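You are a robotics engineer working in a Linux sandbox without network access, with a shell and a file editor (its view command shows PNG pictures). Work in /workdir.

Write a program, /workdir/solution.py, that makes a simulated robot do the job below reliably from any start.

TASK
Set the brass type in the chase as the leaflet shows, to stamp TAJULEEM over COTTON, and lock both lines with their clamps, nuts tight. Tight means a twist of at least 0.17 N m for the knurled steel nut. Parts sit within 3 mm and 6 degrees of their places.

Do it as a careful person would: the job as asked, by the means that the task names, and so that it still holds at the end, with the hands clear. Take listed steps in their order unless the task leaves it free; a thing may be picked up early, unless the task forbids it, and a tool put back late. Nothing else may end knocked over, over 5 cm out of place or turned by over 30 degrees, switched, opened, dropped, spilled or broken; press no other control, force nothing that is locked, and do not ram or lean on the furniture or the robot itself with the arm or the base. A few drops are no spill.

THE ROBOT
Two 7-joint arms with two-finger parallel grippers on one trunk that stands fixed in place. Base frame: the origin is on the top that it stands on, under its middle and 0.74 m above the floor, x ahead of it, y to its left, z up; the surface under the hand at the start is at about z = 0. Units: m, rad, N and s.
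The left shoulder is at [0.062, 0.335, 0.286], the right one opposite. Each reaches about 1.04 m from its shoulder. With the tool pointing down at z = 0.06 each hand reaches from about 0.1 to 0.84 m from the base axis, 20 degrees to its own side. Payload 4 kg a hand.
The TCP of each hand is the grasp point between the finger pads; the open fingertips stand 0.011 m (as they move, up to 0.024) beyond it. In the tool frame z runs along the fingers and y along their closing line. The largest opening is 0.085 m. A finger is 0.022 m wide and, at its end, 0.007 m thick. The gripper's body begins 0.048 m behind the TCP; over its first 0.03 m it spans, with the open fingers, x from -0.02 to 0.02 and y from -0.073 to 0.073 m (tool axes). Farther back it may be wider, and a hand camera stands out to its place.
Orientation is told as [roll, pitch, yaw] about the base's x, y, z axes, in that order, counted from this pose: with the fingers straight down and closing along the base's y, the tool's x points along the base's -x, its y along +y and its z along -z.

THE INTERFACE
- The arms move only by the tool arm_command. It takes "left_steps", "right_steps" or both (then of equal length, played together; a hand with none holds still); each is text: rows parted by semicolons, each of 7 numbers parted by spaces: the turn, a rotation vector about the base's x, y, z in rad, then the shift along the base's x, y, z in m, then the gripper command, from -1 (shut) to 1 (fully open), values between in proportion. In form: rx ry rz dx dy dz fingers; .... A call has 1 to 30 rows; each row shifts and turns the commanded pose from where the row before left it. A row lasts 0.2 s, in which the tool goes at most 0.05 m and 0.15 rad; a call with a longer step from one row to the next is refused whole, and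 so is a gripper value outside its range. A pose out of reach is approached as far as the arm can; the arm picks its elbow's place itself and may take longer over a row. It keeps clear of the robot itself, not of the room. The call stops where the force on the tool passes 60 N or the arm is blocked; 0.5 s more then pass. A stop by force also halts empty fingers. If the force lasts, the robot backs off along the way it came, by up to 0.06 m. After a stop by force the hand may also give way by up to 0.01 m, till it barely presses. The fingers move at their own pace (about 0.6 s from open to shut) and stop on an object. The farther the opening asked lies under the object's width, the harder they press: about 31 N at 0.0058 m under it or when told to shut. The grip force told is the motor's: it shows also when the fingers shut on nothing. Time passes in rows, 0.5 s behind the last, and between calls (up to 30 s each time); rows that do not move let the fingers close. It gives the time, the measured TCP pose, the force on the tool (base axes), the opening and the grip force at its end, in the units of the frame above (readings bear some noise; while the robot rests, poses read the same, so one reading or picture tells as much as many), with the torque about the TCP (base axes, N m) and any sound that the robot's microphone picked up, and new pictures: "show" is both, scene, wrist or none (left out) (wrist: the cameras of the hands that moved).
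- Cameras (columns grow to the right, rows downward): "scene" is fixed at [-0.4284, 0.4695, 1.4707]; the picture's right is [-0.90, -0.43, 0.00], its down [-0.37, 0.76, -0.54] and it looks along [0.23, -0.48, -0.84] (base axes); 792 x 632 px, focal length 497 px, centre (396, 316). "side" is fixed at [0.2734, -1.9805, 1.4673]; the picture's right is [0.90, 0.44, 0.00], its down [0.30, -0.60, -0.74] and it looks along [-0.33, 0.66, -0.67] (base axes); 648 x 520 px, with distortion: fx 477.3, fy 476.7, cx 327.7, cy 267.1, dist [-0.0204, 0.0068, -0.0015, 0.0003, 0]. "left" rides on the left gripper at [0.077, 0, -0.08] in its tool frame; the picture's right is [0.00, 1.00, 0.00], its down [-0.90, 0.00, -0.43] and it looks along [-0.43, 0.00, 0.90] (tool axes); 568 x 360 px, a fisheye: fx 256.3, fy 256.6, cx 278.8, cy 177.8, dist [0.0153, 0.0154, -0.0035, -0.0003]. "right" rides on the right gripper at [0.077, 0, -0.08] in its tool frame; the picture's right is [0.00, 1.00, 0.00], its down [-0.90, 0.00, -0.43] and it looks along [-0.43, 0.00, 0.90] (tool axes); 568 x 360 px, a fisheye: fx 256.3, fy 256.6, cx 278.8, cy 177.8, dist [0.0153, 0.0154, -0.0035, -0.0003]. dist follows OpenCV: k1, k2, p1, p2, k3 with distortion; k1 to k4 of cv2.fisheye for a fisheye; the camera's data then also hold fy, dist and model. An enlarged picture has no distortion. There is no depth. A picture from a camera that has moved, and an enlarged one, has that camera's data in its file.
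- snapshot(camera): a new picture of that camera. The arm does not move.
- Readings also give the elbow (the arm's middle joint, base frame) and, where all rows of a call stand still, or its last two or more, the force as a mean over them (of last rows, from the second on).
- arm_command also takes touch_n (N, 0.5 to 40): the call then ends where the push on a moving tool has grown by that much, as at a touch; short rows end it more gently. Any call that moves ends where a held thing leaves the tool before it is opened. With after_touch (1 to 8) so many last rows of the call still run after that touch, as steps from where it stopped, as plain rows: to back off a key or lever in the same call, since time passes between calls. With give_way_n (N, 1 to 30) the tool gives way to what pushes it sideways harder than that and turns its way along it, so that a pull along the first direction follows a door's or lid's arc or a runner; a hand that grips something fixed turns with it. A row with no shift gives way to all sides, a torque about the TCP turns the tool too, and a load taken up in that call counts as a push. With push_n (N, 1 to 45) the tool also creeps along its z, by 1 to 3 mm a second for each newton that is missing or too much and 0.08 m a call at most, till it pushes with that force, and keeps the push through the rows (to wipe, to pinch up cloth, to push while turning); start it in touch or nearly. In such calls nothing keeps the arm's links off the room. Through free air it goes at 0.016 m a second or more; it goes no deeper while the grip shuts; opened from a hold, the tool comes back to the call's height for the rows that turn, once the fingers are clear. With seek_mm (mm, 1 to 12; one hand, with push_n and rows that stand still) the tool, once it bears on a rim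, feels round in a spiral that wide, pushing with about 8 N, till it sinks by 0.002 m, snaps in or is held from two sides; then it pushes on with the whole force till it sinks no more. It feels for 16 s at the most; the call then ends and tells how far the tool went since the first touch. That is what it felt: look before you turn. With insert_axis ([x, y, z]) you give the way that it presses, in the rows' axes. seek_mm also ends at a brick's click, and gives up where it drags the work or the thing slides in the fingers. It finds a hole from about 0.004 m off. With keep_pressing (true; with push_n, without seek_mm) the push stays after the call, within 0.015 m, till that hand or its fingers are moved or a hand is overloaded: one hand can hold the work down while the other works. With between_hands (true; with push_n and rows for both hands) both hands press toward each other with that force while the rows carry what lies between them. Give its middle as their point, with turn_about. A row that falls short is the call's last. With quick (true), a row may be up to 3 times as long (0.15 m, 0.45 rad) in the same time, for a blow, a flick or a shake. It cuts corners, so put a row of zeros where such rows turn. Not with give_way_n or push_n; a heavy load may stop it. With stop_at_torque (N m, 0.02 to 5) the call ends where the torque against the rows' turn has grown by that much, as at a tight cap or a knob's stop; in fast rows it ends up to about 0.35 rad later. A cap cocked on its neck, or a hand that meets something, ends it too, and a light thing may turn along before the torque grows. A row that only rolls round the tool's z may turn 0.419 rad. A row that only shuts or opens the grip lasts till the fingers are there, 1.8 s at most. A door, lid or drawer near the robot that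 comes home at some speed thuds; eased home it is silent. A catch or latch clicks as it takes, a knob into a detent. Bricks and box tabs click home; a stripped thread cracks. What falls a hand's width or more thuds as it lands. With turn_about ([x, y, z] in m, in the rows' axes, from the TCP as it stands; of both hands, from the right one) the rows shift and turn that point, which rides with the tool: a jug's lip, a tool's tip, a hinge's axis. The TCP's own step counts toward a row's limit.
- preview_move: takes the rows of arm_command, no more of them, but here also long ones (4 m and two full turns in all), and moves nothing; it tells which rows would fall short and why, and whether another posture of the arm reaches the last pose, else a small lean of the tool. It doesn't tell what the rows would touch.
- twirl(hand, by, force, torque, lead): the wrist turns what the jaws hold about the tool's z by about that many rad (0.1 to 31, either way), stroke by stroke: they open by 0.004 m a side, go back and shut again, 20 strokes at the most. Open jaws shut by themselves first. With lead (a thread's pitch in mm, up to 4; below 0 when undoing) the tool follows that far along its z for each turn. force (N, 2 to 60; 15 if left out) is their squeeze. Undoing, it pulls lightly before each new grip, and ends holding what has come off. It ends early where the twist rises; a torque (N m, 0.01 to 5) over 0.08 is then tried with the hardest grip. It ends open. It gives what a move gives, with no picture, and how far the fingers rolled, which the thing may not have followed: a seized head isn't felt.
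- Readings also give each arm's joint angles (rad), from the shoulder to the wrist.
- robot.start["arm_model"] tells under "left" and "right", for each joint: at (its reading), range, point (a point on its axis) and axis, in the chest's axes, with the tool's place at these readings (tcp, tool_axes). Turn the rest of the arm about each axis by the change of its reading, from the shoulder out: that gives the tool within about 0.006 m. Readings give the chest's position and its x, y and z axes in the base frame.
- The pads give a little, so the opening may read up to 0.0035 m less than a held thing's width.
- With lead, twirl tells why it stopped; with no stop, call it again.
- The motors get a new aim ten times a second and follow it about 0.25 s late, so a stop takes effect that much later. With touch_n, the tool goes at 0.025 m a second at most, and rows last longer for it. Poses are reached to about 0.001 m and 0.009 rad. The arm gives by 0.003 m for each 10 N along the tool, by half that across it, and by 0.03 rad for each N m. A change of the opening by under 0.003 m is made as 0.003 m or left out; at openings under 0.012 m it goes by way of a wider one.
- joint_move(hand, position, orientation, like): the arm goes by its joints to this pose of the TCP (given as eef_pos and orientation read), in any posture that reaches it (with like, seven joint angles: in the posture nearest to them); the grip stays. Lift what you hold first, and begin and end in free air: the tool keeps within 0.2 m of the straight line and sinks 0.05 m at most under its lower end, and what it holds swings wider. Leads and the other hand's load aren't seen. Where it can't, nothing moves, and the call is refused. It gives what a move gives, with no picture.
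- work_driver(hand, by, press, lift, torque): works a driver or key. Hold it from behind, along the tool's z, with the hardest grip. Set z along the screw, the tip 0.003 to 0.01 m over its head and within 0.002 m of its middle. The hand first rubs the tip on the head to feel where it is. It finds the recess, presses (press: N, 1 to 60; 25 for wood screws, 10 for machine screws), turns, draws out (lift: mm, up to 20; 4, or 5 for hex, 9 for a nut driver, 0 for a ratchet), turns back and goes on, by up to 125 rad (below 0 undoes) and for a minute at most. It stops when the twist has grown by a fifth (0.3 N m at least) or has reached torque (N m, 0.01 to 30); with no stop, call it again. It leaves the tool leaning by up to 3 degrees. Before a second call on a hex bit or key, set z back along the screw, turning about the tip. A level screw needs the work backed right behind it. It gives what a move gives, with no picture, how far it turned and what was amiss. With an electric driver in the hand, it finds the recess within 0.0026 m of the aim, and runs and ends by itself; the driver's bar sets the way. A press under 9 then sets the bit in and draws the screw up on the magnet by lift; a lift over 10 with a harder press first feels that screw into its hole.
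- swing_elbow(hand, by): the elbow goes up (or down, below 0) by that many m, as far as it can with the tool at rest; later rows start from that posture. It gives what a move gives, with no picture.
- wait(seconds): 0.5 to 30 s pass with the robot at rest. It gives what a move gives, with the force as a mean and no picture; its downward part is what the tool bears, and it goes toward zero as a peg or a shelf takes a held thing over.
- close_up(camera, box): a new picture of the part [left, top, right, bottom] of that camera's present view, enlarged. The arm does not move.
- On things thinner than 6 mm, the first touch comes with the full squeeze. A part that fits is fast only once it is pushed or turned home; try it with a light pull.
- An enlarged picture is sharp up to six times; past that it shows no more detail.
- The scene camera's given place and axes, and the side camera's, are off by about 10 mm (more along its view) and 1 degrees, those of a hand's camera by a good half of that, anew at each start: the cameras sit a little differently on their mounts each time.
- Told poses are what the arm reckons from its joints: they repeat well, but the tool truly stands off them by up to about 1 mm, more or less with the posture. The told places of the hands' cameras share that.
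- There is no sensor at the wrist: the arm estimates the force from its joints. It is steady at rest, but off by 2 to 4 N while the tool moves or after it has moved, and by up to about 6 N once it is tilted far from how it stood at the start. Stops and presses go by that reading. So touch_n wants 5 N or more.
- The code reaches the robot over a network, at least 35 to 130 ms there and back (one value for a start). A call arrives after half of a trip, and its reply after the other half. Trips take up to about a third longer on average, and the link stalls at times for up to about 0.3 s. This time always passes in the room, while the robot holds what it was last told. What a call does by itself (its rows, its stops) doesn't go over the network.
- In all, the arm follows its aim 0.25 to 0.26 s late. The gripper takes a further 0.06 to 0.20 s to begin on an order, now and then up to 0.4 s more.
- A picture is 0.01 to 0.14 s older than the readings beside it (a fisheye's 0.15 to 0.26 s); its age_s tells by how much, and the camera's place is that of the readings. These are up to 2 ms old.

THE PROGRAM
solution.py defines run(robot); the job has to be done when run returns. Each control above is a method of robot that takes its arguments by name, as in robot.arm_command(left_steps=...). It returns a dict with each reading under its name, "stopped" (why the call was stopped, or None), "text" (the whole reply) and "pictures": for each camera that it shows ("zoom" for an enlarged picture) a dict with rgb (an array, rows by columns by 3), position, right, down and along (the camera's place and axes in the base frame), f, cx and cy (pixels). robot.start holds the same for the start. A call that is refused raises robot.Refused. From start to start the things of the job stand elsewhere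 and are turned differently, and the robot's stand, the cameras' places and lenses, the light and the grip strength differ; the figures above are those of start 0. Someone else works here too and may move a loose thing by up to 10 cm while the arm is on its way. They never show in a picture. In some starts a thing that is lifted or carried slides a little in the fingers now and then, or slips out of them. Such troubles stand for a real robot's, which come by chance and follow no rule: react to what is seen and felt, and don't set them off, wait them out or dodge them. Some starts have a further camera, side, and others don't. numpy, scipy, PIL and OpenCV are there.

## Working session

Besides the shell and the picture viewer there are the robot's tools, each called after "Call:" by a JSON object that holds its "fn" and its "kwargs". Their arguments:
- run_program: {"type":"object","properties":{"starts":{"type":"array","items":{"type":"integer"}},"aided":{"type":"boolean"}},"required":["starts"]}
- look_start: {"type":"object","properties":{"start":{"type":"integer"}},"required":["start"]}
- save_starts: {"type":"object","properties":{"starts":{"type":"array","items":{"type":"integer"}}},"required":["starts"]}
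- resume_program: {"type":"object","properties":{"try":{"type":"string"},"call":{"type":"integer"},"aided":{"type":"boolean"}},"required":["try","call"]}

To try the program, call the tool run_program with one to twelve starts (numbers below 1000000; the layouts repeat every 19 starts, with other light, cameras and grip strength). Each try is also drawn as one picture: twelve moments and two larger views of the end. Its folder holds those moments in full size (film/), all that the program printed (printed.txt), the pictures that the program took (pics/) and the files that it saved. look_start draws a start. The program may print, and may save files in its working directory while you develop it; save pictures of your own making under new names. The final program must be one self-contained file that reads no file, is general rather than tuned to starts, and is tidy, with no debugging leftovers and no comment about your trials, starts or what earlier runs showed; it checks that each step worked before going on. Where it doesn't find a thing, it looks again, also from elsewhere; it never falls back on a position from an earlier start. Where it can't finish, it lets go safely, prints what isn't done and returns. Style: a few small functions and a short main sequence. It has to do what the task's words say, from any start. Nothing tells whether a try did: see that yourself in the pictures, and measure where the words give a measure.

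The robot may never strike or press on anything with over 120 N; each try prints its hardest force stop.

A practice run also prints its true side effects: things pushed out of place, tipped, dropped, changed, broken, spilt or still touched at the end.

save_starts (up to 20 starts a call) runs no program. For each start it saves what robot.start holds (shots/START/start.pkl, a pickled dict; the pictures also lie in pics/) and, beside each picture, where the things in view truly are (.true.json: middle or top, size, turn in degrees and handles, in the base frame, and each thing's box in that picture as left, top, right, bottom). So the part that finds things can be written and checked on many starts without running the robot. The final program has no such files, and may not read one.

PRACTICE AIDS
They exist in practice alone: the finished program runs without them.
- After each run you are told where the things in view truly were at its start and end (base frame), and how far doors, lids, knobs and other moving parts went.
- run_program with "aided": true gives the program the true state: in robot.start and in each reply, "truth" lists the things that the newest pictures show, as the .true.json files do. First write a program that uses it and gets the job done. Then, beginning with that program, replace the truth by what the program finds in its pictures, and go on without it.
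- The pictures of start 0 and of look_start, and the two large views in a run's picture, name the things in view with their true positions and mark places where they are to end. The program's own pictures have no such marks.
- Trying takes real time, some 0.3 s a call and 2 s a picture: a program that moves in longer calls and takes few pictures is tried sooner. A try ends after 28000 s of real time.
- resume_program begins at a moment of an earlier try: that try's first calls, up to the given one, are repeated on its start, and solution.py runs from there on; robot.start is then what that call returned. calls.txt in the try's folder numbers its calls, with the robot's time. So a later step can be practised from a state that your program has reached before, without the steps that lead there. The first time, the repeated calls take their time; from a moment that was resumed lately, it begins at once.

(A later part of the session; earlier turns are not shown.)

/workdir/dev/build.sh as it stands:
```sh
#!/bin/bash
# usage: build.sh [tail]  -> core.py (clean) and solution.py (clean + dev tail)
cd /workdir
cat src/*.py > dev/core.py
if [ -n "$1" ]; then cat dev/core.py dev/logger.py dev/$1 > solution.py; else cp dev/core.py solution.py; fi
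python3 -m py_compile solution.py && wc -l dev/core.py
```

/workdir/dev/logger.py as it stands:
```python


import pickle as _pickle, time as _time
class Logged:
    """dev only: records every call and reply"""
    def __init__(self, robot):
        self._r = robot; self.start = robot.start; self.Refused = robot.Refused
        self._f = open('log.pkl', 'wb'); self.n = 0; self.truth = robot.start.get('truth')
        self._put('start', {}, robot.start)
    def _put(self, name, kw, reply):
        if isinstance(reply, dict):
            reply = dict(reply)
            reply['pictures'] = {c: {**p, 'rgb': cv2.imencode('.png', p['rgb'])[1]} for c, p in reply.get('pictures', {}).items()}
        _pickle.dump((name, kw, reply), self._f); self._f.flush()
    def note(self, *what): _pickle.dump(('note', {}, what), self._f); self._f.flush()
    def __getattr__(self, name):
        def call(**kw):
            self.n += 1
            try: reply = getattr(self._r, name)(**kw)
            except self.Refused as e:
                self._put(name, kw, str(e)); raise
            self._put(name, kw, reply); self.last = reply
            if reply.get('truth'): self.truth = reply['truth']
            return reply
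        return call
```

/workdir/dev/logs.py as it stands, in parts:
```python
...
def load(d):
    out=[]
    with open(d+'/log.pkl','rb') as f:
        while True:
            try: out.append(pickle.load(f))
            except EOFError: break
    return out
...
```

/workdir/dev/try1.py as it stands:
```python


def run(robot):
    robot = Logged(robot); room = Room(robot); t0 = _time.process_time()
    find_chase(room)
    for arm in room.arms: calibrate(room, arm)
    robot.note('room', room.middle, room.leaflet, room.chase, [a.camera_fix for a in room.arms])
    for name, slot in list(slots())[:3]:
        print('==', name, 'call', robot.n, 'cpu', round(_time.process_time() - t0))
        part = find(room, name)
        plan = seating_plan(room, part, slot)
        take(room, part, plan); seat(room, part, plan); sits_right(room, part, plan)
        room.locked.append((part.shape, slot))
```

```bash
cd /workdir && cat src/f_room.py src/g_search.py
```

```text
# ---------------------------------------------------------------- getting about

SWEEP = 0.062    # fingertips clear all that lies on the bench at this height of the TCP
LEAFLET = 0.21, 0.29, 1.75    # half width, height and slope
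TRAY_WALL = 0.011
LOOK = 0.17      # distance of a close look
HAND_POINTS = np.r_[
    grid([-0.011, 0.011], [-0.025, 0.025], [0.02]), grid([-0.02, 0.02], [-0.07, 0, 0.07], [-0.02, -0.07]),
    grid([0.06, 0.1], [-0.025, 0.025], [-0.06, -0.1]), grid([0.09], [-0.05, 0.05], [-0.15, -0.19]),
    [(0.045 * np.cos(a), 0.045 * np.sin(a), z) for a in np.arange(6) * np.pi / 3 for z in (-0.1, -0.2, -0.33)]]


class Room:
    """The two arms and the tall things that they have to keep away from."""

    def __init__(self, robot):
        self.robot = robot
        self.arms = [Arm(robot, name) for name in ('left', 'right')]
        self.middle = self.leaflet = self.chase = None
        self.sightings, self.locked, self.load = [], [], None
        self.doubt, self.chance = 0.0, np.random.default_rng(0)

    def clearance(self, poses):
        """How far the hand is, in each pose, from the leaflet, the robot's columns and the work place's borders."""
        points = all_moved(poses, HAND_POINTS)
        x, y, z = np.moveaxis(moved(inv(self.middle), points), -1, 0)
        side, back, up = np.moveaxis(moved(inv(self.leaflet), points), -1, 0)
        gaps = [np.max([np.abs(side) - LEAFLET[0], (up - LEAFLET[2] * back) / 2, z - LEAFLET[1]], axis=0),
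                np.max([0.54 - x, (z - LEAFLET[2] * (y - 0.07)) / 2, z - LEAFLET[1]], axis=0),
                np.maximum(0.49 - x, z - 0.07), x + 0.6, 0.38 - y, points[..., 0] + 0.1,
                norm(points[..., :2], axis=-1) - np.where(z < 0.15, 0.065, 0.045)]
        gaps += [norm(points[..., :2] - arm.shoulder[:2], axis=-1) - 0.055 for arm in self.arms]
        return np.min(gaps, axis=(0, 2))

    def covers(self, chase):
        """The parts that are in their places, as poses and blocks."""
        return [(chase @ slot, shape.blocks) for shape, slot in self.locked]

    def free(self, points, views):
        """Which points are in open air: above everything, or with bare bench or tray showing behind them."""
        height = points[..., 2] - BENCH_TOP
        lowness = np.max([sampled(view.lowness, view.pixels(points), cv2.INTER_NEAREST) for view in views], axis=0)
        tallest = np.where(moved(inv(self.middle), points)[..., 0] > 0.46, 0.08, 0.04)
        floor = np.choose(lowness, [tallest, TRAY_WALL, 0])
        on_chase = (np.abs(moved(inv(self.chase), points)[..., :2]) < CHASE.high[:2] + 4 * MM).all(-1)
        return (height > np.where(on_chase, 0, floor) + 1.2 * MM) & self.clear_of_chase(points, self.chase, 1.2 * MM)

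    def clear_of_chase(self, points, chase, margin):
        solids = [(chase, CHASE.blocks), *self.covers(chase)]
        return ~np.any([within(moved(inv(pose), points), blocks, margin) for pose, blocks in solids], axis=0)

    def effort(self, arm, poses):
        """What it costs to bring the hand to each pose; 9 and more where it can't be done."""
        strain, gap = arm.strain(poses), self.clearance(poses)
        turn = np.arccos(np.clip((np.einsum('nij,ij->n', poses[:, :3, :3], arm.pose[:3, :3]) - 1) / 2, -1, 1))
        return (0.5 * np.minimum(strain, 1) + 9 * (strain > 1) + 9 * (gap < 0.004) + 15 * np.maximum(0.03 - gap, 0)
                + np.arccos(np.clip(-poses[:, 2, 2], -1, 1)) + (0.4 if arm.parked else 0.07 * turn))

    def route(self, arm, goal):
        """The lowest path to the goal that is clear and in reach, or None."""
        for height, inward in itertools.product((SWEEP + 0.02, 0.15, 0.23, 0.33), (0, 0.1)):
            above = [pose.copy() for pose in (arm.pose, goal)]
            for pose in above:
                if pose[2, 3] < height:
                    toward = (arm.shoulder - pose[:3, 3]) * [1, 1, 0]
                    pose[:3, 3] += inward * toward / norm(toward) + (height - pose[2, 3]) * EZ
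            path = np.concatenate([arm.way(arm.pose, above[0]), arm.wound_way(*above, arm.roll), arm.way(above[1], goal)])
            gap, stretch = self.clearance(path), arm.posture(path)[0]
            if gap.min() > min(0.015, gap[0] - 0.002, gap[-1] - 0.002) and stretch.max() < 0.722:
                return path
        return None

    def park(self, arm):
        goal = frame(arm.shoulder * [1, 1, 0] + [0.5, 0, 0.66], -0.8 * EY) @ frame(turn=np.pi * EZ) @ DOWN
        path = self.route(arm, goal)
        if path is None or arm.follow(path, rest=0):
            raise Trouble(f'the {arm.name} arm could not get out of the way')
        arm.parked = True

    def travel(self, arm, goal):
        """Brings one hand to a pose in free air, after parking the other; tells whether it got there."""
        path = self.route(arm, goal)
        if path is None:
            return False
        for other in self.arms:
            if other is not arm and not other.parked:
                self.park(other)
        arm.parked = False
        if arm.follow(path, rest=2):
            return False
        if not near(arm.pose, goal, 1.2 * MM, 0.012) and near(arm.pose, goal, 0.02, 0.2):
            arm.follow([goal], rest=2)
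        return near(arm.pose, goal, 2.5 * MM, 0.025)

    def look(self, point, distance, radius, cost, arms=None):
        """An enlarged picture of a point; cost(rays, poses) rates the lines of sight."""
        poses = LOOKING.copy()
        rays = np.einsum('nij,nj->ni', poses[:, :3, :3], SIGHTS)
        poses[:, :3, 3] = point - distance * rays - poses[:, :3, :3] @ LENS
        lowest = (poses[:, 2, :3] @ HAND_POINTS.T).min(1) + poses[:, 2, 3]
        arms = arms or self.arms
        costs = np.array([self.effort(arm, poses) + cost(rays, poses) + 9 * (lowest < 0.05) for arm in arms])
        for _ in range(6):
            which, best = np.unravel_index(costs.argmin(), costs.shape)
            arms[which].grip = WIDEST
            if costs[which, best] < 9 and self.travel(arms[which], poses[best]):
                return arms[which].view(point, radius)
            costs[which, norm(poses[:, :3, 3] - poses[best, :3, 3], axis=1) < 0.05] = 99
        return None


def looking_poses():
    """Turns of the tool, each with a line of sight in the tool's frame that passes above the fingers."""
    leans = [(0, 0, 0)] + [(size * np.cos(a), size * np.sin(a), 0) for size in (0.3, 0.6) for a in np.arange(8) * np.pi / 4]
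    turns = [frame(turn=lean) @ frame(turn=yaw * EZ) @ DOWN for lean in leans for yaw in np.arange(12) * np.pi / 6]
    sights = np.array([(0, 0, 1), (-0.22, 0, 1), (-0.47, 0, 1), (-0.2, 0.45, 1), (-0.2, -0.45, 1)])
    sights /= norm(sights, axis=1, keepdims=True)
    return np.repeat(turns, len(sights), axis=0), np.tile(sights, (len(turns), 1))


LOOKING, SIGHTS = looking_poses()


def along(direction, weight=2.0):
    return lambda rays, poses: weight * norm(rays - np.divide(direction, norm(direction)), axis=1)


def aside(view, point):
    """Rates lines of sight to a point by how well they pair with that of a view."""
    first = (point - view.pose[:3, 3]) / norm(point - view.pose[:3, 3])
    return lambda rays, poses: 4 * np.abs(norm(rays - first, axis=1) - 0.46) + 1 + rays[:, 2]


# ---------------------------------------------------------------- finding the chase

def chase_in(view):
    """The rough pose of the chase: a grey oblong of its size with bench on both sides."""
    points = plan_points(frame([0.4, 0, RAILS * MM]), 0.5, 0.8, 2 * MM)
    grey = cv2.morphologyEx(np.uint8(view.material_at(points) == STEEL), cv2.MORPH_CLOSE, np.ones((3, 3)))
    grey = cv2.morphologyEx(grey, cv2.MORPH_OPEN, np.ones((15, 15)))
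    for outline in cv2.findContours(grey, cv2.RETR_EXTERNAL, cv2.CHAIN_APPROX_SIMPLE)[0]:
        (x, y), size, angle = cv2.minAreaRect(outline)
        if (np.abs(2 * MM * np.sort(size)[::-1] - CHASE.size[:2]) < [0.022, 0.018]).all():
            pose = frame([*points[round(y), round(x), :2], BENCH_TOP], np.radians(angle + 90 * np.argmax(size)) * EZ)
            beside = moved(pose, grid(np.linspace(-0.08, 0.08, 5), [-0.07, 0.07], [0]))
            if np.mean(view.material_at(beside) == BENCH) > 0.5:
                return pose
    return None


def find_chase(room):
    """Looks for the chase and the leaflet behind it, turning the raised hands until both show."""
    views = []
    for roll in (None, 0, 1.6, -1.6, 2.8, -2.8):
        for arm in room.arms:
            if roll is not None:
                lift = np.clip(0.4 - arm.pose[2, 3], 0, 0.1) * EZ
                arm.follow([frame(s * lift) @ arm.pose @ frame(turn=s * (roll - arm.roll) * EZ) for s in (0.5, 1)])
            views.append(arm.view())
        poses = [pose @ frame(turn=turn * EZ) for pose in map(chase_in, views) if pose is not None for turn in (0, np.pi)]
        score, room.leaflet, room.middle = max(((*find_leaflet(pose, views), pose) for pose in poses),
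                                               key=lambda found: found[0], default=(0, None, None))
        if score > 0.7:
            return
    raise Trouble('the chase was not found')


def find_leaflet(middle, views):
    """Finds the leaflet by its foot, a long straight border of the bench's green behind the chase."""
    step, found = 0.005, []
    x, y = np.meshgrid(np.arange(-49, 50) * step, np.arange(-4, 5) * step)
    pattern = np.where(np.abs(x) < LEAFLET[0], np.sign(y), -1.0 * (y < 0.011)).astype(np.float32)
    for yaw in np.radians(np.arange(-16, 17, 2)):
        plane = middle @ frame([0, 0.15, 0.02], yaw * EZ)
        points = plan_points(plane, 0.55, 0.13, step)
        materials = np.array([view.material_at(points) for view in views])
        covered = np.where((materials == BENCH).any(0), -1, (materials != UNSEEN).any(0)).astype(np.float32)
        _, score, _, (column, row) = cv2.minMaxLoc(cv2.matchTemplate(covered, pattern, cv2.TM_CCORR))
        found.append((score / np.abs(pattern).sum(), frame(points[row + 4, column + 49], yaw_of(plane) * EZ)))
    return max(found, key=lambda pair: pair[0])


def calibrate(room, arm):
    """Finds how the hand's camera sits on its mount, and where the chase is, from pictures all round it."""
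    start = room.middle if room.chase is None else room.chase
    bearing = np.arctan2(*(start[:3, 3] - arm.shoulder)[1::-1])
    views = []
    for yaw, side, lean, distance in [(0.9, 0, 0, 0.19), (2, 1, 0, 0.27), (3.1, 0, 0.6, 0.24), (4.2, -1, 0, 0.22),
                                      (5.3, 0, 0.3, 0.2)]:
        turn = (frame(turn=(bearing + yaw) * EZ) @ frame(turn=-lean * EY) @ DOWN)[:3, :3]
        sight = along(turn @ [-0.22, 0.45 * side, 1])
        views.append(room.look(moved(start, [0, 0, RAILS * MM]), distance, 0.125, arms=[arm],
                               cost=lambda rays, poses: sight(rays, poses) + 2 * norm(poses[:, :3, :3] - turn, axis=(1, 2))))
    views = [view for view in views if view]

    def placed(x, view):
        return view.pose @ frame(x[:3], x[3:6]) @ inv(view.pose) @ start @ frame([x[6], x[7], 0], x[8] * EZ)

    if len(views) < 3:
        return False
    blurs = np.repeat([8, 6, 4, 3, 2, 1.4, 1, 0.6, 0.4, 0.3], 2)
    x = align(CHASE, views, placed, np.repeat([0.006, 0.012, 0.01, 0.05], [3, 3, 2, 1]), blurs)
    arm.camera_fix = arm.camera_fix @ inv(frame(x[:3], x[3:6]))
    poses = [start @ frame([x[6], x[7], 0], (x[8] + turn) * EZ) for turn in (0, np.pi)]
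    fits = [np.mean([chase_seen(view, pose)[1] for view in views]) for pose in poses]
    print(arm.name, 'calibration', np.round(fits, 3), (x[:3] / MM).round(1), np.degrees(x[3:6]).round(2))  # DEV
    if max(fits) > 0.4 and room.chase is None:
        room.chase = poses[np.argmax(fits)]
    return max(fits) > 0.4


def chase_seen(view, chase, covers=()):
    """Where one view takes the chase to be, and how well it fits there."""
    def placed(x, _):
        return chase @ frame(x[:3], x[3:])

    spread = np.repeat([1.5 * MM, 0.004], 3)
    pose = placed(align(CHASE, [view], placed, spread, (1.5, 1.5, 1, 1, 0.6, 0.4, 0.3, 0.25), covers), view)
    return pose, edge_share(view, pose, CHASE, covers)


# ---------------------------------------------------------------- searching the bench

def survey(room, middles):
    """Notes all the parts that show from high above some points."""
    for middle in middles:
        view = room.look(middle, 0.38, 0.18, along(-EZ))
        if view:
            found = [part for part in spot(view, middle, 0.27, room.covers(room.chase)) if belongs(room, part)]
            room.sightings = distinct(room.sightings + found)


def belongs(room, part):
    x, y, _ = moved(inv(room.middle), part.middle)
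    return abs(x) < 0.58 and -0.42 < y < 0.32 and room.clearance(frame(part.middle + 0.03 * EZ)[None] @ DOWN) > -0.06


def tiles(room, xs, ys):
    points = moved(room.middle, np.reshape([(x, y, 0) for k, x in enumerate(xs) for y in ys[::(-1) ** k]], (-1, 3)))
    return np.maximum(points, [0.14, -9, -9])


def examine(room, sighting):
    """A close look at a thing from above and from aside; a fallen sort is read from all sides."""
    point, radius = sighting.middle, 0.028 + sighting.shape.size[0] / 2
    top = room.look(point, LOOK, radius, along(-EZ))
    if top is None:
        return None
    wide = top.arm.view()
    guess = guesses(top, point, sighting.shape.material, 20 * MM)[0]
    if guess.score < 0.5:
        return None
    second = room.look(guess.middle, LOOK, radius, aside(top, guess.middle), [top.arm])
    part = second and identify([top, second], guess.middle, sighting.shape.material)
    if not part or part.score < SURE:
        return None
    if part.name == 'block':
        looks = (room.look(part.middle, LOOK, radius, along(-plane[:3, 2] - EZ, 4)) for plane in sides(part))
        part = next(filter(None, (read_sides(part, view) for view in looks if view)), part)
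    part.views.append(wide)
    return part


def find(room, name):
    """Finds a loose part, or else a fallen sort that can't be read; searches the bench anew if need be."""
    for xs, ys in [((), ()), ((0.39, 0.13, -0.13, -0.39), (-0.19, 0.07)), ((-0.48, -0.25, 0, 0.25, 0.45), (-0.3, -0.07, 0.15))]:
        survey(room, tiles(room, xs, ys))
        examined, unread = [], []
        while True:
            left = [part for part in room.sightings if part.shape.material == SHAPES[name].material
                    and (part.name == name or not part.views and (xs or part.name == 'block') or part.name == 'block')
                    and all(norm(part.middle - place) > 8 * MM for place in examined)]
            if not left:
                break
            sighting = min(left, key=lambda part: part.rank() + (part.name != name))
            room.sightings.remove(sighting)
            part = examine(room, sighting)
            examined += [thing.middle for thing in (sighting, part) if thing]
            print('examined', sighting.name, sighting.middle.round(3), round(sighting.score, 2), '->', part and (part.name, round(part.score, 2)))  # DEV
            if part is None and sighting.name == name and sighting.score > 0.8:
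                survey(room, [sighting.middle])
            if part and part.name == name:
                return part
            if part:
                room.sightings.append(part)
                unread += [part] * (part.name == 'block')
        if unread:
            room.sightings.remove(unread[0])
            return unread[0]
    raise Missing(f'no {name} was found')
```

```bash
cd /workdir && cat src/h_handle.py src/z_main.py; cat dev/logs.py dev/data.py
```

```text
# ---------------------------------------------------------------- choosing a hold

SLACK = 4 * MM    # between each open finger and the part
Plan = collections.namedtuple('Plan', 'cost arm grip width goal')


def finger_points(width, slack):
    """Points on the outside of the fingers, in the tool's frame."""
    ys = width / 2 + slack + np.array([0, 8 * MM])
    return grid(np.linspace(-0.011, 0.011, 4), [*ys, *-ys], tip_reach(width) - np.array([0, 4, 8, 13, 19, 26]) * MM)


def hand_points(width):
    """Points on the open fingers, and a little way outside the rest of the hand."""
    links = grid([-0.022, 0.022], np.array([-1, -0.5, 0.5, 1]) * (width / 2 + 0.04), [-0.008, -0.03])
    return np.r_[finger_points(width, SLACK) * [1.1, 1, 1], links, HAND_POINTS[4:] * [1.12, 1.12, 1] + [0, 0, 0.006]]


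def holds(part):
    """For each way that the hand may point: poses of the tool in the part's frame, and how poorly each holds."""
    shape = part.shape
    cloud = grid(*[np.arange(low + 0.75 * MM, high, 1.5 * MM) for low, high in zip(shape.low, shape.high)])
    cloud = cloud[within(cloud, shape.blocks)] - shape.middle
    for axis, sign, angle in itertools.product(range(3), (1, -1), np.radians(np.arange(0, 360, 10))):
        y = sign * np.eye(3)[axis]
        z = Rotation.from_rotvec(angle * y).apply(np.eye(3)[axis - 1])
        if part.pose[2, :3] @ z > -0.48 or axis == 2 and shape.name == 'clamp':
            continue
        turn, width = np.c_[np.cross(y, z), y, z], shape.size[axis]
        face = (cloud[np.abs(cloud[:, axis]) < 0.76 * MM] @ turn)[:, ::2]
        face = np.unique(face.round(5), axis=0)
        offsets = grid(np.arange(-24, 25, 1.0) * MM, face[:, 1].min() + np.arange(3, 17) * MM)
        apart = face - offsets[:, None]
        touching = (np.abs(apart[..., 0]) < 0.011) & (apart[..., 1] < 0)
        area = 2.25 * touching.sum(1) + 1e-3
        poor = 60 / area + 20 * np.abs(touching @ face[:, 0] * 2.25 / area) + 12 * np.abs(offsets[:, 0])
        poses = np.tile(frame(), (len(offsets), 1, 1))
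        poses[:, :3, :3] = turn
        poses[:, :3, 3] = shape.middle + (offsets - [0, tip_reach(width)]) @ turn[:, ::2].T
        order = np.argsort(poor)[:np.sum(area > 55)]
        yield poses[order], poor[order], width


def best_plan(room, part, goals, suits, extra=None):
    """The easiest way to take a part to one of the goals, which differ only in place and bearing."""
    plans = []
    for grips, poor, width in holds(part):
        fit = suits(goals[0] @ grips, width) & (all_moved(part.pose @ grips, finger_points(width, 0))[..., 2].min(1) > 0)
        if fit.any():
            fit[fit] = room.free(all_moved(part.pose @ grips[fit], hand_points(width)), part.views).all(1)
        if fit.any():
            grip = grips[fit.argmax()]
            for arm in room.arms:
                costs = poor[fit.argmax()] + room.effort(arm, (part.pose @ grip)[None]) + room.effort(arm, goals @ grip)
                costs += room.doubt * room.chance.random(len(goals)) + (0 if extra is None else extra(goals @ grip, width))
                plans.append(Plan(costs.min(), arm, grip, width, goals[costs.argmin()]))
    return min([plan for plan in plans if plan.cost < 8], key=lambda plan: plan.cost, default=None)


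def seating_plan(room, part, slot):
    """A plan that takes a part straight to its slot, with the hand upright and clear of the type before it."""
    def suits(tools, width):
        local = inv(room.chase @ slot) @ tools
        upright = local[:, 2, 2] < -0.999
        if part.name == 'nut':
            return upright & (norm(local[:, :2, 3], axis=1) < 0.1 * MM)
        tips = all_moved(local, finger_points(width, 0))
        return (upright & (np.abs(local[:, 1, 1]) > 0.999) & (tips[..., 0].max(1) < part.shape.high[0] - 1.5 * MM)
                & (tips[..., 2].min(1) > (RAILS + 1.9) * MM - slot[2, 3]))

    goals = room.chase @ slot @ part.shape.alike
    plans = [best_plan(room, part, group, suits) for group in ([goals] if part.name == 'nut' else goals[:, None])]
    return min(filter(None, plans), key=lambda plan: plan.cost, default=None)


def resting_poses(part, turn_over):
    """How a part may be put down on the bench, in order of choice: upright, as it lies, or on a side."""
    up = part.pose[2, :3]
    lying = np.eye(3)[np.abs(up).argmax()] * np.sign(up[np.abs(up).argmax()])
    upright = max((pose[:3, 2] for pose in part.shape.alike), key=up.__matmul__)
    choices = [EX, EY] if turn_over or up @ upright < -0.7 else [upright, lying]
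    for axis in choices:
        pose = frame()
        pose[:3, :3] = Rotation.align_vectors([EZ], [axis])[0].as_matrix()
        corners = moved(pose, part.shape.corners)
        yield frame([*-moved(pose, part.shape.middle)[:2], -corners[:, 2].min()]) @ pose


def shifting_plan(room, part, turn_over):
    """A plan that takes a part to a bare spot near the chase."""
    view = room.look(tiles(room, [0], [-0.1])[0], 0.38, 0.2, along(-EZ))
    if view is None:
        return None
    views = [view, view.arm.view()]
    spots = moved(room.middle, grid(np.arange(-6, 7) * 0.04, [-0.2, -0.17, -0.14, -0.11, -0.09, 0.09], [0]))
    disc = np.array([(*point, 2 * MM) for scale in (0.2, 0.45, 0.7, 1) for point in circle(0, 0, scale, 16)])
    spots = spots[room.free(spots[:, None] + disc * [*[0.022 + part.shape.size[0] / 2] * 2, 1], views).all(1)]
    hands = np.array([[frame(place + 0.04 * EZ, yaw * EZ) @ DOWN for yaw in np.arange(8) * np.pi / 4]
                      for place in [room.chase[:3, 3], *spots]])
    efforts = np.array([np.median([room.effort(arm, poses) for poses in hands], axis=1) for arm in room.arms])
    awkward = (efforts[:, :1] + efforts[:, 1:]).min(0) + 2 * norm(spots - room.chase[:3, 3], axis=1)
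    sites = np.array([frame(spot, yaw * EZ) for spot in spots for yaw in np.arange(12) * np.pi / 6])

    def suits(tools, width):
        return all_moved(tools, hand_points(width))[..., 2].min(1) > BENCH_TOP + 1.5 * MM

    def extra(tools, width):
        return np.repeat(awkward, 12) + 9 * ~room.free(all_moved(tools, hand_points(width)[::3]), views).all(1)

    plans = (best_plan(room, part, sites @ rest, suits, extra) for rest in resting_poses(part, turn_over) if len(sites))
    return next(filter(None, plans), None)


# ---------------------------------------------------------------- handling

def reach(room, arm, pose):
    if not room.travel(arm, pose):
        raise Trouble(f'the {arm.name} hand did not get there')


def backed(pose, distance):
    return pose @ frame(-distance * EZ)


def holding(plan):
    return -4 * MM < plan.arm.opening - plan.width < 1.5 * MM


def take(room, part, plan):
    """Picks a part up, after a last look from right above it."""
    arm = plan.arm
    arm.grip = plan.width + 2 * SLACK
    reach(room, arm, backed(part.pose @ plan.grip, 0.035))
    seen = fitted(part, [arm.view(part.middle, 0.02 + part.shape.size[0] / 2)], SLIGHT)
    print('take', arm.name, round(plan.cost, 2), 'seen', round(seen.score, 2), ((seen.middle - part.middle) / MM).round(1))  # DEV
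    if seen.score < 0.45:
        raise Trouble(f'the {part.name} is no longer where it was')
    goal = frame((seen.middle - part.middle) * [1, 1, 0]) @ part.pose @ plan.grip
    arm.follow([backed(goal, 0.022)], rest=0)
    if arm.follow([goal], rest=2, touch_n=9) and not near(arm.pose, goal, 2 * MM, 0.03):
        raise Trouble(f'the fingers met something beside the {part.name}')
    arm.set_grip(0)
    print('gripped', round(arm.opening / MM, 1), round(plan.width / MM, 1), (inv(goal) @ arm.pose)[:3, 3].round(4))  # DEV
    if not holding(plan):
        raise Trouble(f'the fingers missed the {part.name}')
    room.load = part, plan
    arm.follow([frame(0.02 * EZ) @ arm.pose], pace=0.02, rest=0)


def in_hand(room, part, plan):
    """Where the part sits in the fingers, as a picture shows it."""
    arm = plan.arm
    expected = Part(part.face, arm.pose @ inv(plan.grip))
    if not holding(plan):
        raise Trouble(f'the {part.name} slipped out of the fingers')
    view = arm.view(expected.middle, 0.02 + part.shape.size[0] / 2)
    tries = [expected, match(part.face, view, expected.pose @ part.face.pose, 8 * MM)]
    return max((fitted(guess, [view], GRIPPED) for guess in tries), key=lambda part: part.score)


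def let_go(room, arm):
    arm.set_grip(min(max(arm.opening, 0.012) + 2 * SLACK + 2 * MM, WIDEST))
    room.load = None
    arm.follow([backed(arm.pose, 0.035)], pace=0.03)


def put_down(room, part, plan):
    """Stands the part in the hand on the bench."""
    arm, tool = plan.arm, plan.goal @ plan.grip
    reach(room, arm, frame(0.03 * EZ) @ tool)
    if not holding(plan):
        raise Trouble(f'the {part.name} slipped out of the fingers')
    arm.follow([frame(8 * MM * EZ) @ tool], rest=0)
    arm.follow([frame(-1 * MM * EZ) @ tool], pace=0.002, touch_n=7)
    let_go(room, arm)
    room.sightings.append(Part(part.face, plan.goal, 1.0))


def aim(room, part, plan):
    """Over the slot: the pose of the tool that brings the part, as it is held, into it."""
    arm = plan.arm
    reach(room, arm, frame((0.04 - plan.goal[2, 3]) * EZ) @ plan.goal @ plan.grip)
    held = in_hand(room, part, plan)
    view = arm.view(moved(arm.pose, [0.05, 0, 0.05]), 0.1)
    chase, fit = chase_seen(view, room.chase, room.covers(room.chase) + [(held.pose, part.shape.blocks)])
    slid = inv(arm.pose @ inv(plan.grip)) @ held.pose
    print('aim', round(held.score, 2), (slid[:3, 3] / MM).round(1), np.degrees(turn_of(slid)).round(1), 'chase', round(fit, 2), ((inv(room.chase) @ chase)[:3, 3] / MM).round(1), np.degrees(turn_of(inv(room.chase) @ chase)).round(2))  # DEV
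    if held.score < 0.45 or fit < 0.3:
        raise Trouble(f'the {part.name} could not be made out over the chase')
    goal = chase @ inv(room.chase) @ plan.goal
    if near(slid, frame(), 1, 0.03):
        return frame(moved(goal, part.shape.middle) - held.middle) @ arm.pose, chase
    return goal @ inv(held.pose) @ arm.pose, chase


def seat(room, part, plan):
    """Lowers the part into its channel; type is then slid up to the piece before it."""
    arm = plan.arm
    tool, chase = aim(room, part, plan)
    gap = frame(-(0 if part.name == 'clamp' else 2 * MM) * chase[:3, 0])
    if not room.clear_of_chase(moved(tool, finger_points(plan.width, 0)), chase, 0.3 * MM).all():
        raise Trouble(f'the {part.name} has slid too far in the fingers')
    arm.follow([frame(z * EZ) @ gap @ tool for z in (0.028, 0.025 if part.name == 'clamp' else 0.014)], rest=1)
    stopped = arm.follow([gap @ tool], rest=2, touch_n=10)
    print('down', stopped, ((inv(chase) @ arm.pose - inv(chase) @ gap @ tool)[:3, 3] / MM).round(1), arm.force.round(1))  # DEV
    if arm.pose[2, 3] - tool[2, 3] > 2 * MM:
        raise Trouble(f'the {part.name} did not go in')
    arm.follow([tool], rest=2)
    print('slid', ((inv(chase) @ arm.pose - inv(chase) @ tool)[:3, 3] / MM).round(1), arm.force.round(1))  # DEV
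    let_go(room, arm)


def sits_right(room, part, plan):
    """Whether a picture shows the part in its place."""
    arm, covers = plan.arm, room.covers(room.chase)
    chase, _ = chase_seen(arm.view(moved(arm.pose, [0.05, 0, 0.05]), 0.1), room.chase, covers + [(plan.goal, part.shape.blocks)])
    expected = Part(part.face, chase @ inv(room.chase) @ plan.goal)
    seen = fitted(expected, [arm.view(expected.middle, 0.02 + part.shape.size[0] / 2)], LOOSE / 2, covers + [(chase, CHASE.blocks)])
    off = inv(expected.pose) @ seen.pose
    print('sits', round(seen.score, 2), (off[:3, 3] / MM).round(1), np.degrees(turn_of(off)).round(1))  # DEV
    return seen.score > 0.5 and near(seen.pose, expected.pose, 2 * MM, 0.07)


# ---------------------------------------------------------------- the job

LINES = {CHANNEL: [*'TAJULEEM'], -CHANNEL: ['spacer', *'COTTON', 'spacer']}
PLAY = 0.15    # mm left between neighbours


def slots():
    """Each part's name and its pose in the chase, in the leaflet's order."""
    for y, names in LINES.items():
        x = STOP
        for name in names:
            width = SHAPES[name].size[0] / MM + PLAY
            yield name, frame(np.array([x - width / 2, y, FLOOR]) * MM)
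            x -= width
    for name, x, z in [('clamp', STUD - HOLE, FLOOR), ('nut', STUD, FLOOR + TAIL)]:
        for y in LINES:
            yield name, frame(np.array([x, y, z]) * MM)
import pickle,cv2,types,numpy as np,sys,glob,os
sys.path.insert(0,'/workdir/dev')
from mont import mont
import core
from core import *
def load(d):
    out=[]
    with open(d+'/log.pkl','rb') as f:
        while True:
            try: out.append(pickle.load(f))
            except EOFError: break
    return out
def dec(p): return {**p,'rgb':cv2.imdecode(p['rgb'],-1)} if p['rgb'].ndim<3 else p
def replay(d):
    """returns arms, list of (tag, view), notes"""
    L=load(d); s=L[0][2]; s['pictures']={c:dec(p) for c,p in s['pictures'].items()}
    rb=types.SimpleNamespace(start=s); arms={h:Arm(rb,h) for h in('left','right')}
    views=[['start',View(arms[h],s['pictures'][h])] for h in arms]; notes=[]
    for n,(name,kw,r) in enumerate(L[1:]):
        if name=='note':
            notes.append(r)
            if isinstance(r[0],str) and views[-1][0] is None: views[-1][0]=r[0]; views[-1][1].note=r
        elif isinstance(r,dict):
            if 'left_eef_pos' in r:
                for a in arms.values(): a.read(r)
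            if name in('close_up','snapshot') and kw['camera'] in arms:
                v=View(arms[kw['camera']],dec(list(r['pictures'].values())[0])); v.truth=r.get('truth'); views.append([None,v])
    return arms,views,notes
def bgr(v): return v.picture['rgb'][:,:,::-1].copy()
import sys; sys.path.insert(0,'/workdir/dev')
from refine import *
from t3 import calibrate
PAL=np.uint8([(0,0,0),(60,110,60),(60,100,150),(200,200,200),(255,80,0),(0,230,255),(200,0,200)])
RUNS=sorted(glob.glob('/workdir/runs/006_*')+glob.glob('/workdir/runs/007_*'))
def get(d):
    arms,V,n=replay(d); f=d+'/cal2.pkl'
    if not os.path.exists(f):
        c={}
        for h,a in arms.items():
            pose,x=calibrate(a,[v for t,v in V if t=='calib' and v.arm is a],frame([0,0,.001])@n[0][1],CHASE); c[h]=(a.camera_fix,pose)
        pickle.dump(c,open(f,'wb'))
    for h,(fix,pose) in pickle.load(open(f,'rb')).items(): arms[h].camera_fix=fix; arms[h].chase=pose
    groups={}
    for t,v in V:
        if t in('close','side'): groups.setdefault(tuple(v.note[2]),[]).append(v)
    return arms,V,n,list(groups.values())
```

```bash
cd /workdir && bash dev/build.sh try1.py
```

```text
1184 dev/core.py
```

Call:
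{"fn": "run_program", "kwargs": {"starts": [2], "aided": true}}

```text
start 2: the program crashed; ended at 167 s after 105 calls; force stops 0; side effects: type is still touched; picture: runs/009_start2/film.png
truly, at the start (base frame, m): brass t letter middle [0.207, -0.195, 0.012], turned -105.0 degrees; brass a letter middle [0.234, -0.091, 0.012], turned -72.0 degrees; brass j letter middle [0.266, 0.024, 0.012], turned -152.0 degrees; brass u letter middle [0.442, -0.275, 0.012], turned 156.0 degrees; brass l letter middle [0.173, 0.164, 0.012], turned 35.0 degrees; brass e letter middle [0.454, 0.011, 0.012], turned 76.0 degrees; brass e letter middle [0.196, 0.046, 0.012], turned 165.0 degrees; brass m letter middle [0.254, 0.218, 0.012], turned 4.0 degrees; blue wedge clamp middle [0.13, 0.244, 0.01], turned -16.0 degrees; blank spacer middle [0.44, 0.185, 0.01], turned -45.0 degrees; brass c letter middle [0.402, 0.503, 0.012], turned -153.0 degrees; brass o letter middle [0.316, -0.195, 0.02], turned 49.0 degrees; brass t letter middle [0.365, 0.385, 0.02], turned 34.0 degrees; brass t letter middle [0.341, -0.145, 0.022], turned 95.0 degrees; brass o letter middle [0.209, 0.004, 0.012], turned 148.0 degrees; brass n letter middle [0.444, -0.044, 0.012], turned 72.0 degrees
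truly, at the end (base frame, m): brass t letter middle [0.381, 0.002, 0.02], turned -90.0 degrees; brass a letter middle [0.381, 0.032, 0.016], turned -43.0 degrees; brass j letter middle [0.382, 0.032, 0.036], turned -90.0 degrees; brass u letter middle [0.442, -0.275, 0.012], turned 156.0 degrees; brass l letter middle [0.173, 0.164, 0.012], turned 35.0 degrees; brass e letter middle [0.454, 0.011, 0.012], turned 76.0 degrees; brass e letter middle [0.196, 0.046, 0.012], turned 165.0 degrees; brass m letter middle [0.254, 0.218, 0.012], turned 4.0 degrees; blue wedge clamp middle [0.13, 0.244, 0.01], turned -16.0 degrees; blank spacer middle [0.44, 0.185, 0.01], turned -45.0 degrees; brass c letter middle [0.402, 0.503, 0.012], turned -153.0 degrees; brass o letter middle [0.316, -0.195, 0.02], turned 49.0 degrees; brass t letter middle [0.365, 0.385, 0.02], turned 34.0 degrees; brass t letter middle [0.341, -0.145, 0.022], turned 95.0 degrees; brass o letter middle [0.209, 0.004, 0.012], turned 148.0 degrees; brass n letter middle [0.444, -0.044, 0.012], turned 72.0 degrees
left calibration [0.556 0.548] [-3.3 -2.7  0.4] [ 0.09 -0.32  0.13]
right calibration [0.632 0.618] [ 0.6 -1.  -3.7] [-0.28  0.58 -0.31]
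== T call 30 cpu 2
examined T [ 0.207 -0.197  0.015] 0.93 -> ('T', np.float64(0.9))
take left 0.74 seen 0.9 [-0.5 -0.3  0.2]
gripped 20.9 20.8 [ 0.0005  0.0001 -0.0002]
aim 0.85 [-0.4 -0.4 -0.2] [0.1 0.1 0.1] chase 0.5 [ 0.4 -0.5  0.3] [-0.01  0.01 -0.  ]
down None [ 0.1 -0.2  0.7] [ 1.8 -0.3  3.1]
slid [-1.7 -0.2  0.7] [1.4 1.7 5.2]
sits 0.86 [-1.1  0.1  1.4] [-0.3 -1.3  0.2]
== A call 68 cpu 25
examined A [ 0.234 -0.091  0.015] 0.95 -> ('A', np.float64(0.9))
take left 0.56 seen 0.91 [-0.4 -0.2  0.4]
gripped 20.9 20.8 [-0.0003 -0.0001 -0.0006]
aim 0.86 [ 0.1 -0.4 -0.5] [0.1 0.  0.1] chase 0.49 [ 0.  -0.6  0.5] [-0.01  0.02  0.01]
down stopped in row 2 (left hand): the force on the tool changed by as much as was asked; the commanded pose now lies on the row's line, as far along as the tool got [-1.2 -0.5 -2.7] [0.9 2.4 2.1]
slid [-1.9 -0.2 -0.4] [ 0.   4.6 -0.1]
sits 0.19 [ 0.1 -0.4 -0.4] [-1.1  0.7 -1. ]
== J call 89 cpu 27
examined J [0.266 0.024 0.015] 0.95 -> ('J', np.float64(0.87))
take left 0.99 seen 0.86 [-0.4  0.7  0.1]
gripped 20.9 20.8 [ 0.0001  0.0002 -0.0001]
aim 0.82 [ 0.3 -0.5  0.9] [0.  0.5 0. ] chase 0.5 [ 0.1 -0.4  0.3] [-0.02  0.   -0.04]
down stopped in row 1 (left hand): the force on the tool changed by as much as was asked; the commanded pose now lies on the row's line, as far along as the tool got [ 0.3  0.8 16.5] [ 0.5  0.4 -2.2]
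Traceback (most recent call last):
  File "solution.py", line 1221, in run
    take(room, part, plan); seat(room, part, plan); sits_right(room, part, plan)
                            ~~~~^^^^^^^^^^^^^^^^^^
  File "solution.py", line 1151, in seat
    raise Trouble(f'the {part.name} did not go in')
<run_path>.Trouble: the J did not go in
```

View /workdir/runs/009_start2/film.png

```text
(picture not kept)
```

```bash
cd /workdir && cat dev/mont.py; cat > dev/calls.py <<'E'
import sys; sys.path.insert(0,'/workdir/dev')
from logs import *
d=sys.argv[1]; a,b=int(sys.argv[2]),int(sys.argv[3])
L=[x for x in load(d) if x[0]!='note']
np.set_printoptions(suppress=True,linewidth=200)
for n,(name,kw,r) in enumerate(L):
    if a<=n<=b:
        if not isinstance(r,dict): print(n,name,kw,'REFUSED',r); continue
        if name in('close_up','snapshot'): print(n,name,kw); continue
        h='left' if 'left_steps' in kw or kw.get('hand')=='left' else 'right'
        k={x:y for x,y in kw.items() if 'steps' not in x}
        s=''
        if h+'_steps' in kw:
            R=np.array([[float(v) for v in row.split()] for row in kw[h+'_steps'].split(';')]); s=f'{len(R)} rows sum {(R[:,3:6].sum(0)*1000).round(1)} g{R[-1,6]:.2f}'
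        print(n,name,h,s,k,'t',r['t'],'pos',(np.array(r[h+'_eef_pos'])*1000).round(1),'ori',r[h+'_orientation'],'F',r[h+'_contact_force'],'T',r[h+'_wrist_torque'],'w',r[h+'_grip_width'],r[h+'_grip_force'],(r['stopped'] or '')[:60])
        if len(sys.argv)>4: print('    ',r['text'][:int(sys.argv[4])])
E
python3 dev/calls.py runs/009_start2 54 105
```

```text
import cv2,numpy as np,sys,glob
def mont(ims,n,out,size=None):
    if size: ims=[cv2.resize(i,size,interpolation=cv2.INTER_AREA) for i in ims]
    h=max(i.shape[0] for i in ims); w=max(i.shape[1] for i in ims)
    ims=[cv2.copyMakeBorder(i,0,h-i.shape[0],0,w-i.shape[1],cv2.BORDER_CONSTANT) for i in ims]
    while len(ims)%n: ims.append(np.zeros_like(ims[0]))
    cv2.imwrite(out,np.vstack([np.hstack(ims[i:i+n]) for i in range(0,len(ims),n)]))
54 close_up {'camera': 'left', 'box': [228, 136, 313, 221]}
55 arm_command left 1 rows sum [ -0.4   0.4 -13.8] g-0.32 {} t 115.2 pos [ 210.  -188.5   59.6] ori [0.002, 0.0, 1.316] F [-0.9, -0.2, 0.0] T [-0.01, -0.14, 0.15] w 0.0288 0.1 
56 arm_command left 3 rows sum [ -0.5  -1.  -21.6] g-0.32 {'touch_n': 9} t 117.0 pos [ 209.3 -189.8   38.1] ori [0.002, -0.002, 1.316] F [1.1, -1.2, 0.8] T [0.2, 0.25, 0.21] w 0.0288 0.2 
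57 arm_command left 1 rows sum [0. 0. 0.] g-1.00 {} t 118.2 pos [ 209.3 -189.9   38.3] ori [0.002, -0.002, 1.314] F [1.1, -1.2, 1.0] T [0.2, 0.25, 0.21] w 0.0209 21.8 
58 arm_command left 2 rows sum [ 0.  0. 20.] g-1.00 {} t 119.2 pos [ 210.  -190.2   58. ] ori [0.002, -0.002, 1.316] F [-0.1, 1.9, -1.6] T [-0.12, 0.14, 0.05] w 0.0209 21.1 
59 arm_command left 9 rows sum [171.8 197.5  19. ] g-1.00 {} t 121.6 pos [381.2   7.5  76.9] ori [0.0, -0.001, 1.574] F [-0.6, -0.2, 2.3] T [0.0, -0.19, 0.11] w 0.0209 21.8 
60 close_up {'camera': 'left', 'box': [216, 155, 322, 261]}
61 close_up {'camera': 'left', 'box': [105, 0, 433, 274]}
62 arm_command left 2 rows sum [  0.5   1.  -17.2] g-1.00 {} t 122.9 pos [382.2   8.2  59.8] ori [0.0, -0.001, 1.574] F [-0.4, -1.5, 0.8] T [0.15, -0.14, 0.19] w 0.0209 21.8 
63 arm_command left 3 rows sum [ -0.5   0.4 -14.2] g-1.00 {'touch_n': 10} t 124.5 pos [381.5   8.4  46.4] ori [0.0, -0.001, 1.574] F [1.8, -0.3, 3.1] T [0.15, 0.17, 0.07] w 0.0209 21.5 
64 arm_command left 3 rows sum [ 0.2 -1.8 -0.8] g-1.00 {} t 125.6 pos [381.5   8.2  46.4] ori [0.0, -0.003, 1.574] F [1.4, 1.7, 5.2] T [0.23, 0.18, 0.08] w 0.0209 21.3 
65 arm_command left 1 rows sum [0. 0. 0.] g-0.27 {} t 127.0 pos [381.5   8.3  46.3] ori [0.0, -0.001, 1.574] F [1.8, -0.6, 1.9] T [0.19, 0.18, 0.07] w 0.0311 0.1 
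66 arm_command left 3 rows sum [ 0. -0. 35.] g-0.27 {} t 128.2 pos [381.4   6.7  80. ] ori [-0.002, -0.001, 1.574] F [0.8, 0.8, -1.4] T [0.05, 0.14, -0.1] w 0.0311 0.0 
67 close_up {'camera': 'left', 'box': [105, 0, 433, 274]}
68 close_up {'camera': 'left', 'box': [228, 136, 314, 222]}
69 arm_command left 6 rows sum [-147.9  -20.4   24.9] g1.00 {} t 130.3 pos [233.7 -13.7 105.2] ori [0.0, 0.002, 1.567] F [0.4, -0.9, 0.3] T [0.24, 0.16, 0.0] w 0.0851 0.0 
70 close_up {'camera': 'left', 'box': [218, 6, 324, 112]}
71 snapshot {'camera': 'left'}
72 arm_command left 4 rows sum [  1.1 -72.1 -16.4] g1.00 {} t 132.2 pos [234.3 -86.6  88.6] ori [-0.001, -0.002, 1.576] F [-0.6, 0.9, 0.4] T [-0.09, -0.12, 0.07] w 0.0851 0.1 
73 close_up {'camera': 'left', 'box': [217, 119, 324, 226]}
74 arm_command left 5 rows sum [ -1.    0.8 -16.6] g-0.32 {} t 134.6 pos [233.7 -85.5  72.2] ori [0.0, 0.0, 1.892] F [1.3, 0.9, 0.6] T [-0.07, 0.16, 0.01] w 0.0292 0.0 
75 close_up {'camera': 'left', 'box': [226, 134, 316, 225]}
76 arm_command left 1 rows sum [ -0.8  -0.5 -13.2] g-0.32 {} t 135.6 pos [232.3 -86.2  58.7] ori [0.0, 0.0, 1.892] F [1.3, 1.1, -2.3] T [-0.13, 0.37, 0.12] w 0.0292 0.1 
77 arm_command left 3 rows sum [  0.6   0.2 -21.6] g-0.32 {'touch_n': 9} t 137.4 pos [232.9 -85.6  37.5] ori [0.0, -0.002, 1.9] F [0.1, -1.5, 2.6] T [0.21, 0.05, 0.1] w 0.0292 0.2 
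78 arm_command left 1 rows sum [0. 0. 0.] g-1.00 {} t 138.4 pos [232.9 -85.7  37.7] ori [0.0, -0.002, 1.9] F [0.3, -1.6, 2.9] T [0.19, 0.08, 0.1] w 0.0209 21.8 
79 arm_command left 2 rows sum [ 0.  0. 20.] g-1.00 {} t 139.4 pos [233.3 -85.8  57.4] ori [0.0, 0.0, 1.899] F [0.6, 1.7, 0.3] T [-0.32, 0.14, -0.1] w 0.0209 21.2 
80 arm_command left 7 rows sum [148.4 107.3  18.6] g-1.00 {} t 141.3 pos [381.9  22.5  75.6] ori [0.003, -0.002, 1.574] F [-2.0, -1.3, 1.1] T [0.21, -0.34, 0.1] w 0.0209 22.3 
81 close_up {'camera': 'left', 'box': [213, 155, 324, 266]}
82 close_up {'camera': 'left', 'box': [105, 0, 433, 274]}
83 arm_command left 2 rows sum [ -0.3   1.1 -16.5] g-1.00 {} t 142.6 pos [382.2  22.6  67.4] ori [0.0, 0.007, 1.575] F [-1.8, 0.9, 16.1] T [0.1, 0.09, 0.24] w 0.0209 22.1 
84 arm_command left 3 rows sum [ -0.6   1.  -22.3] g-1.00 {'touch_n': 10} t 144.3 pos [381.1  24.8  42.4] ori [-0.002, -0.002, 1.576] F [0.9, 2.4, 2.1] T [-0.2, 0.2, 0.1] w 0.0209 22.1 stopped in row 2 (left hand): the force on the tool changed 
85 arm_command left 3 rows sum [ 0.6 -3.2  2.7] g-1.00 {} t 145.5 pos [381.4  23.5  44.7] ori [0.002, -0.005, 1.576] F [0.0, 4.6, -0.1] T [0.07, 0.19, -0.07] w 0.0209 22.1 
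86 arm_command left 1 rows sum [0. 0. 0.] g-0.27 {} t 146.8 pos [381.4  23.6  44.4] ori [0.002, -0.007, 1.576] F [0.6, 0.4, -0.4] T [0.0, 0.16, -0.02] w 0.0311 0.1 
87 arm_command left 3 rows sum [ 0.1 -0.2 35. ] g-0.27 {} t 148.0 pos [381.7  20.9  80.3] ori [0.005, 0.002, 1.574] F [0.2, -1.3, -0.7] T [0.29, 0.05, -0.1] w 0.0311 0.3 
88 close_up {'camera': 'left', 'box': [105, 0, 433, 274]}
89 close_up {'camera': 'left', 'box': [226, 136, 316, 225]}
90 arm_command left 6 rows sum [-115.8   79.6   24.6] g1.00 {} t 150.1 pos [265.8 100.8 104.9] ori [0.0, -0.003, 1.566] F [1.8, 1.2, -0.5] T [-0.09, 0.34, -0.01] w 0.0851 0.0 
91 close_up {'camera': 'left', 'box': [221, 9, 320, 108]}
92 snapshot {'camera': 'left'}
93 arm_command left 6 rows sum [ -1.2 -72.3 -16.2] g1.00 {} t 152.4 pos [264.7  28.3  88.2] ori [-0.002, 0.001, 2.098] F [-0.3, 1.4, -0.4] T [-0.24, 0.08, 0.14] w 0.0851 0.0 
94 close_up {'camera': 'left', 'box': [221, 122, 321, 222]}
95 arm_command left 15 rows sum [  8.3  -0.4 -15.1] g-0.32 {} t 156.8 pos [274.   28.1  73.4] ori [0.002, 0.0, 0.499] F [0.3, 2.1, 0.2] T [-0.28, 0.07, 0.14] w 0.0292 0.0 
96 close_up {'camera': 'left', 'box': [230, 134, 312, 216]}
97 arm_command left 1 rows sum [ -1.4   0.6 -13.4] g-0.32 {} t 157.7 pos [272.   28.6  60.3] ori [0.003, 0.0, 0.499] F [-0.2, 0.4, 2.0] T [-0.01, 0.13, 0.14] w 0.0292 0.0 
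98 arm_command left 3 rows sum [  0.6   0.1 -22.2] g-0.32 {'touch_n': 9} t 159.6 pos [272.3  28.8  38. ] ori [-0.003, -0.002, 0.501] F [-0.1, -0.6, 1.9] T [0.12, 0.07, 0.04] w 0.0292 0.0 
99 arm_command left 1 rows sum [0. 0. 0.] g-1.00 {} t 160.8 pos [272.4  28.8  38.1] ori [-0.003, -0.002, 0.501] F [-0.1, -0.3, 2.3] T [0.11, 0.07, 0.03] w 0.0209 21.9 
100 arm_command left 2 rows sum [ 0.  0. 20.] g-1.00 {} t 161.7 pos [272.6  28.6  58. ] ori [-0.003, -0.002, 0.501] F [1.0, 0.8, -1.7] T [-0.08, 0.19, -0.05] w 0.0209 21.5 
101 arm_command left 11 rows sum [109.1   8.8  19. ] g-1.00 {} t 164.5 pos [382.1  38.   76.7] ori [-0.005, -0.002, 1.567] F [1.3, 0.2, 0.5] T [-0.17, 0.17, 0.03] w 0.0209 22.1 
102 close_up {'camera': 'left', 'box': [218, 156, 320, 257]}
103 close_up {'camera': 'left', 'box': [105, 0, 433, 274]}
104 arm_command left 2 rows sum [ -0.5   1.6 -18.2] g-1.00 {} t 165.8 pos [382.   39.5  61.4] ori [-0.005, 0.0, 1.567] F [-0.2, 0.9, 6.6] T [-0.09, 0.09, 0.09] w 0.0209 21.8 
105 arm_command left 3 rows sum [ -0.4   0.1 -16.9] g-1.00 {'touch_n': 10} t 166.8 pos [382.4  39.3  61. ] ori [-0.005, -0.002, 1.567] F [0.5, 0.4, -2.2] T [-0.07, 0.08, 0.07] w 0.0209 21.9 stopped in row 1 (left hand): the force on the tool changed 
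```

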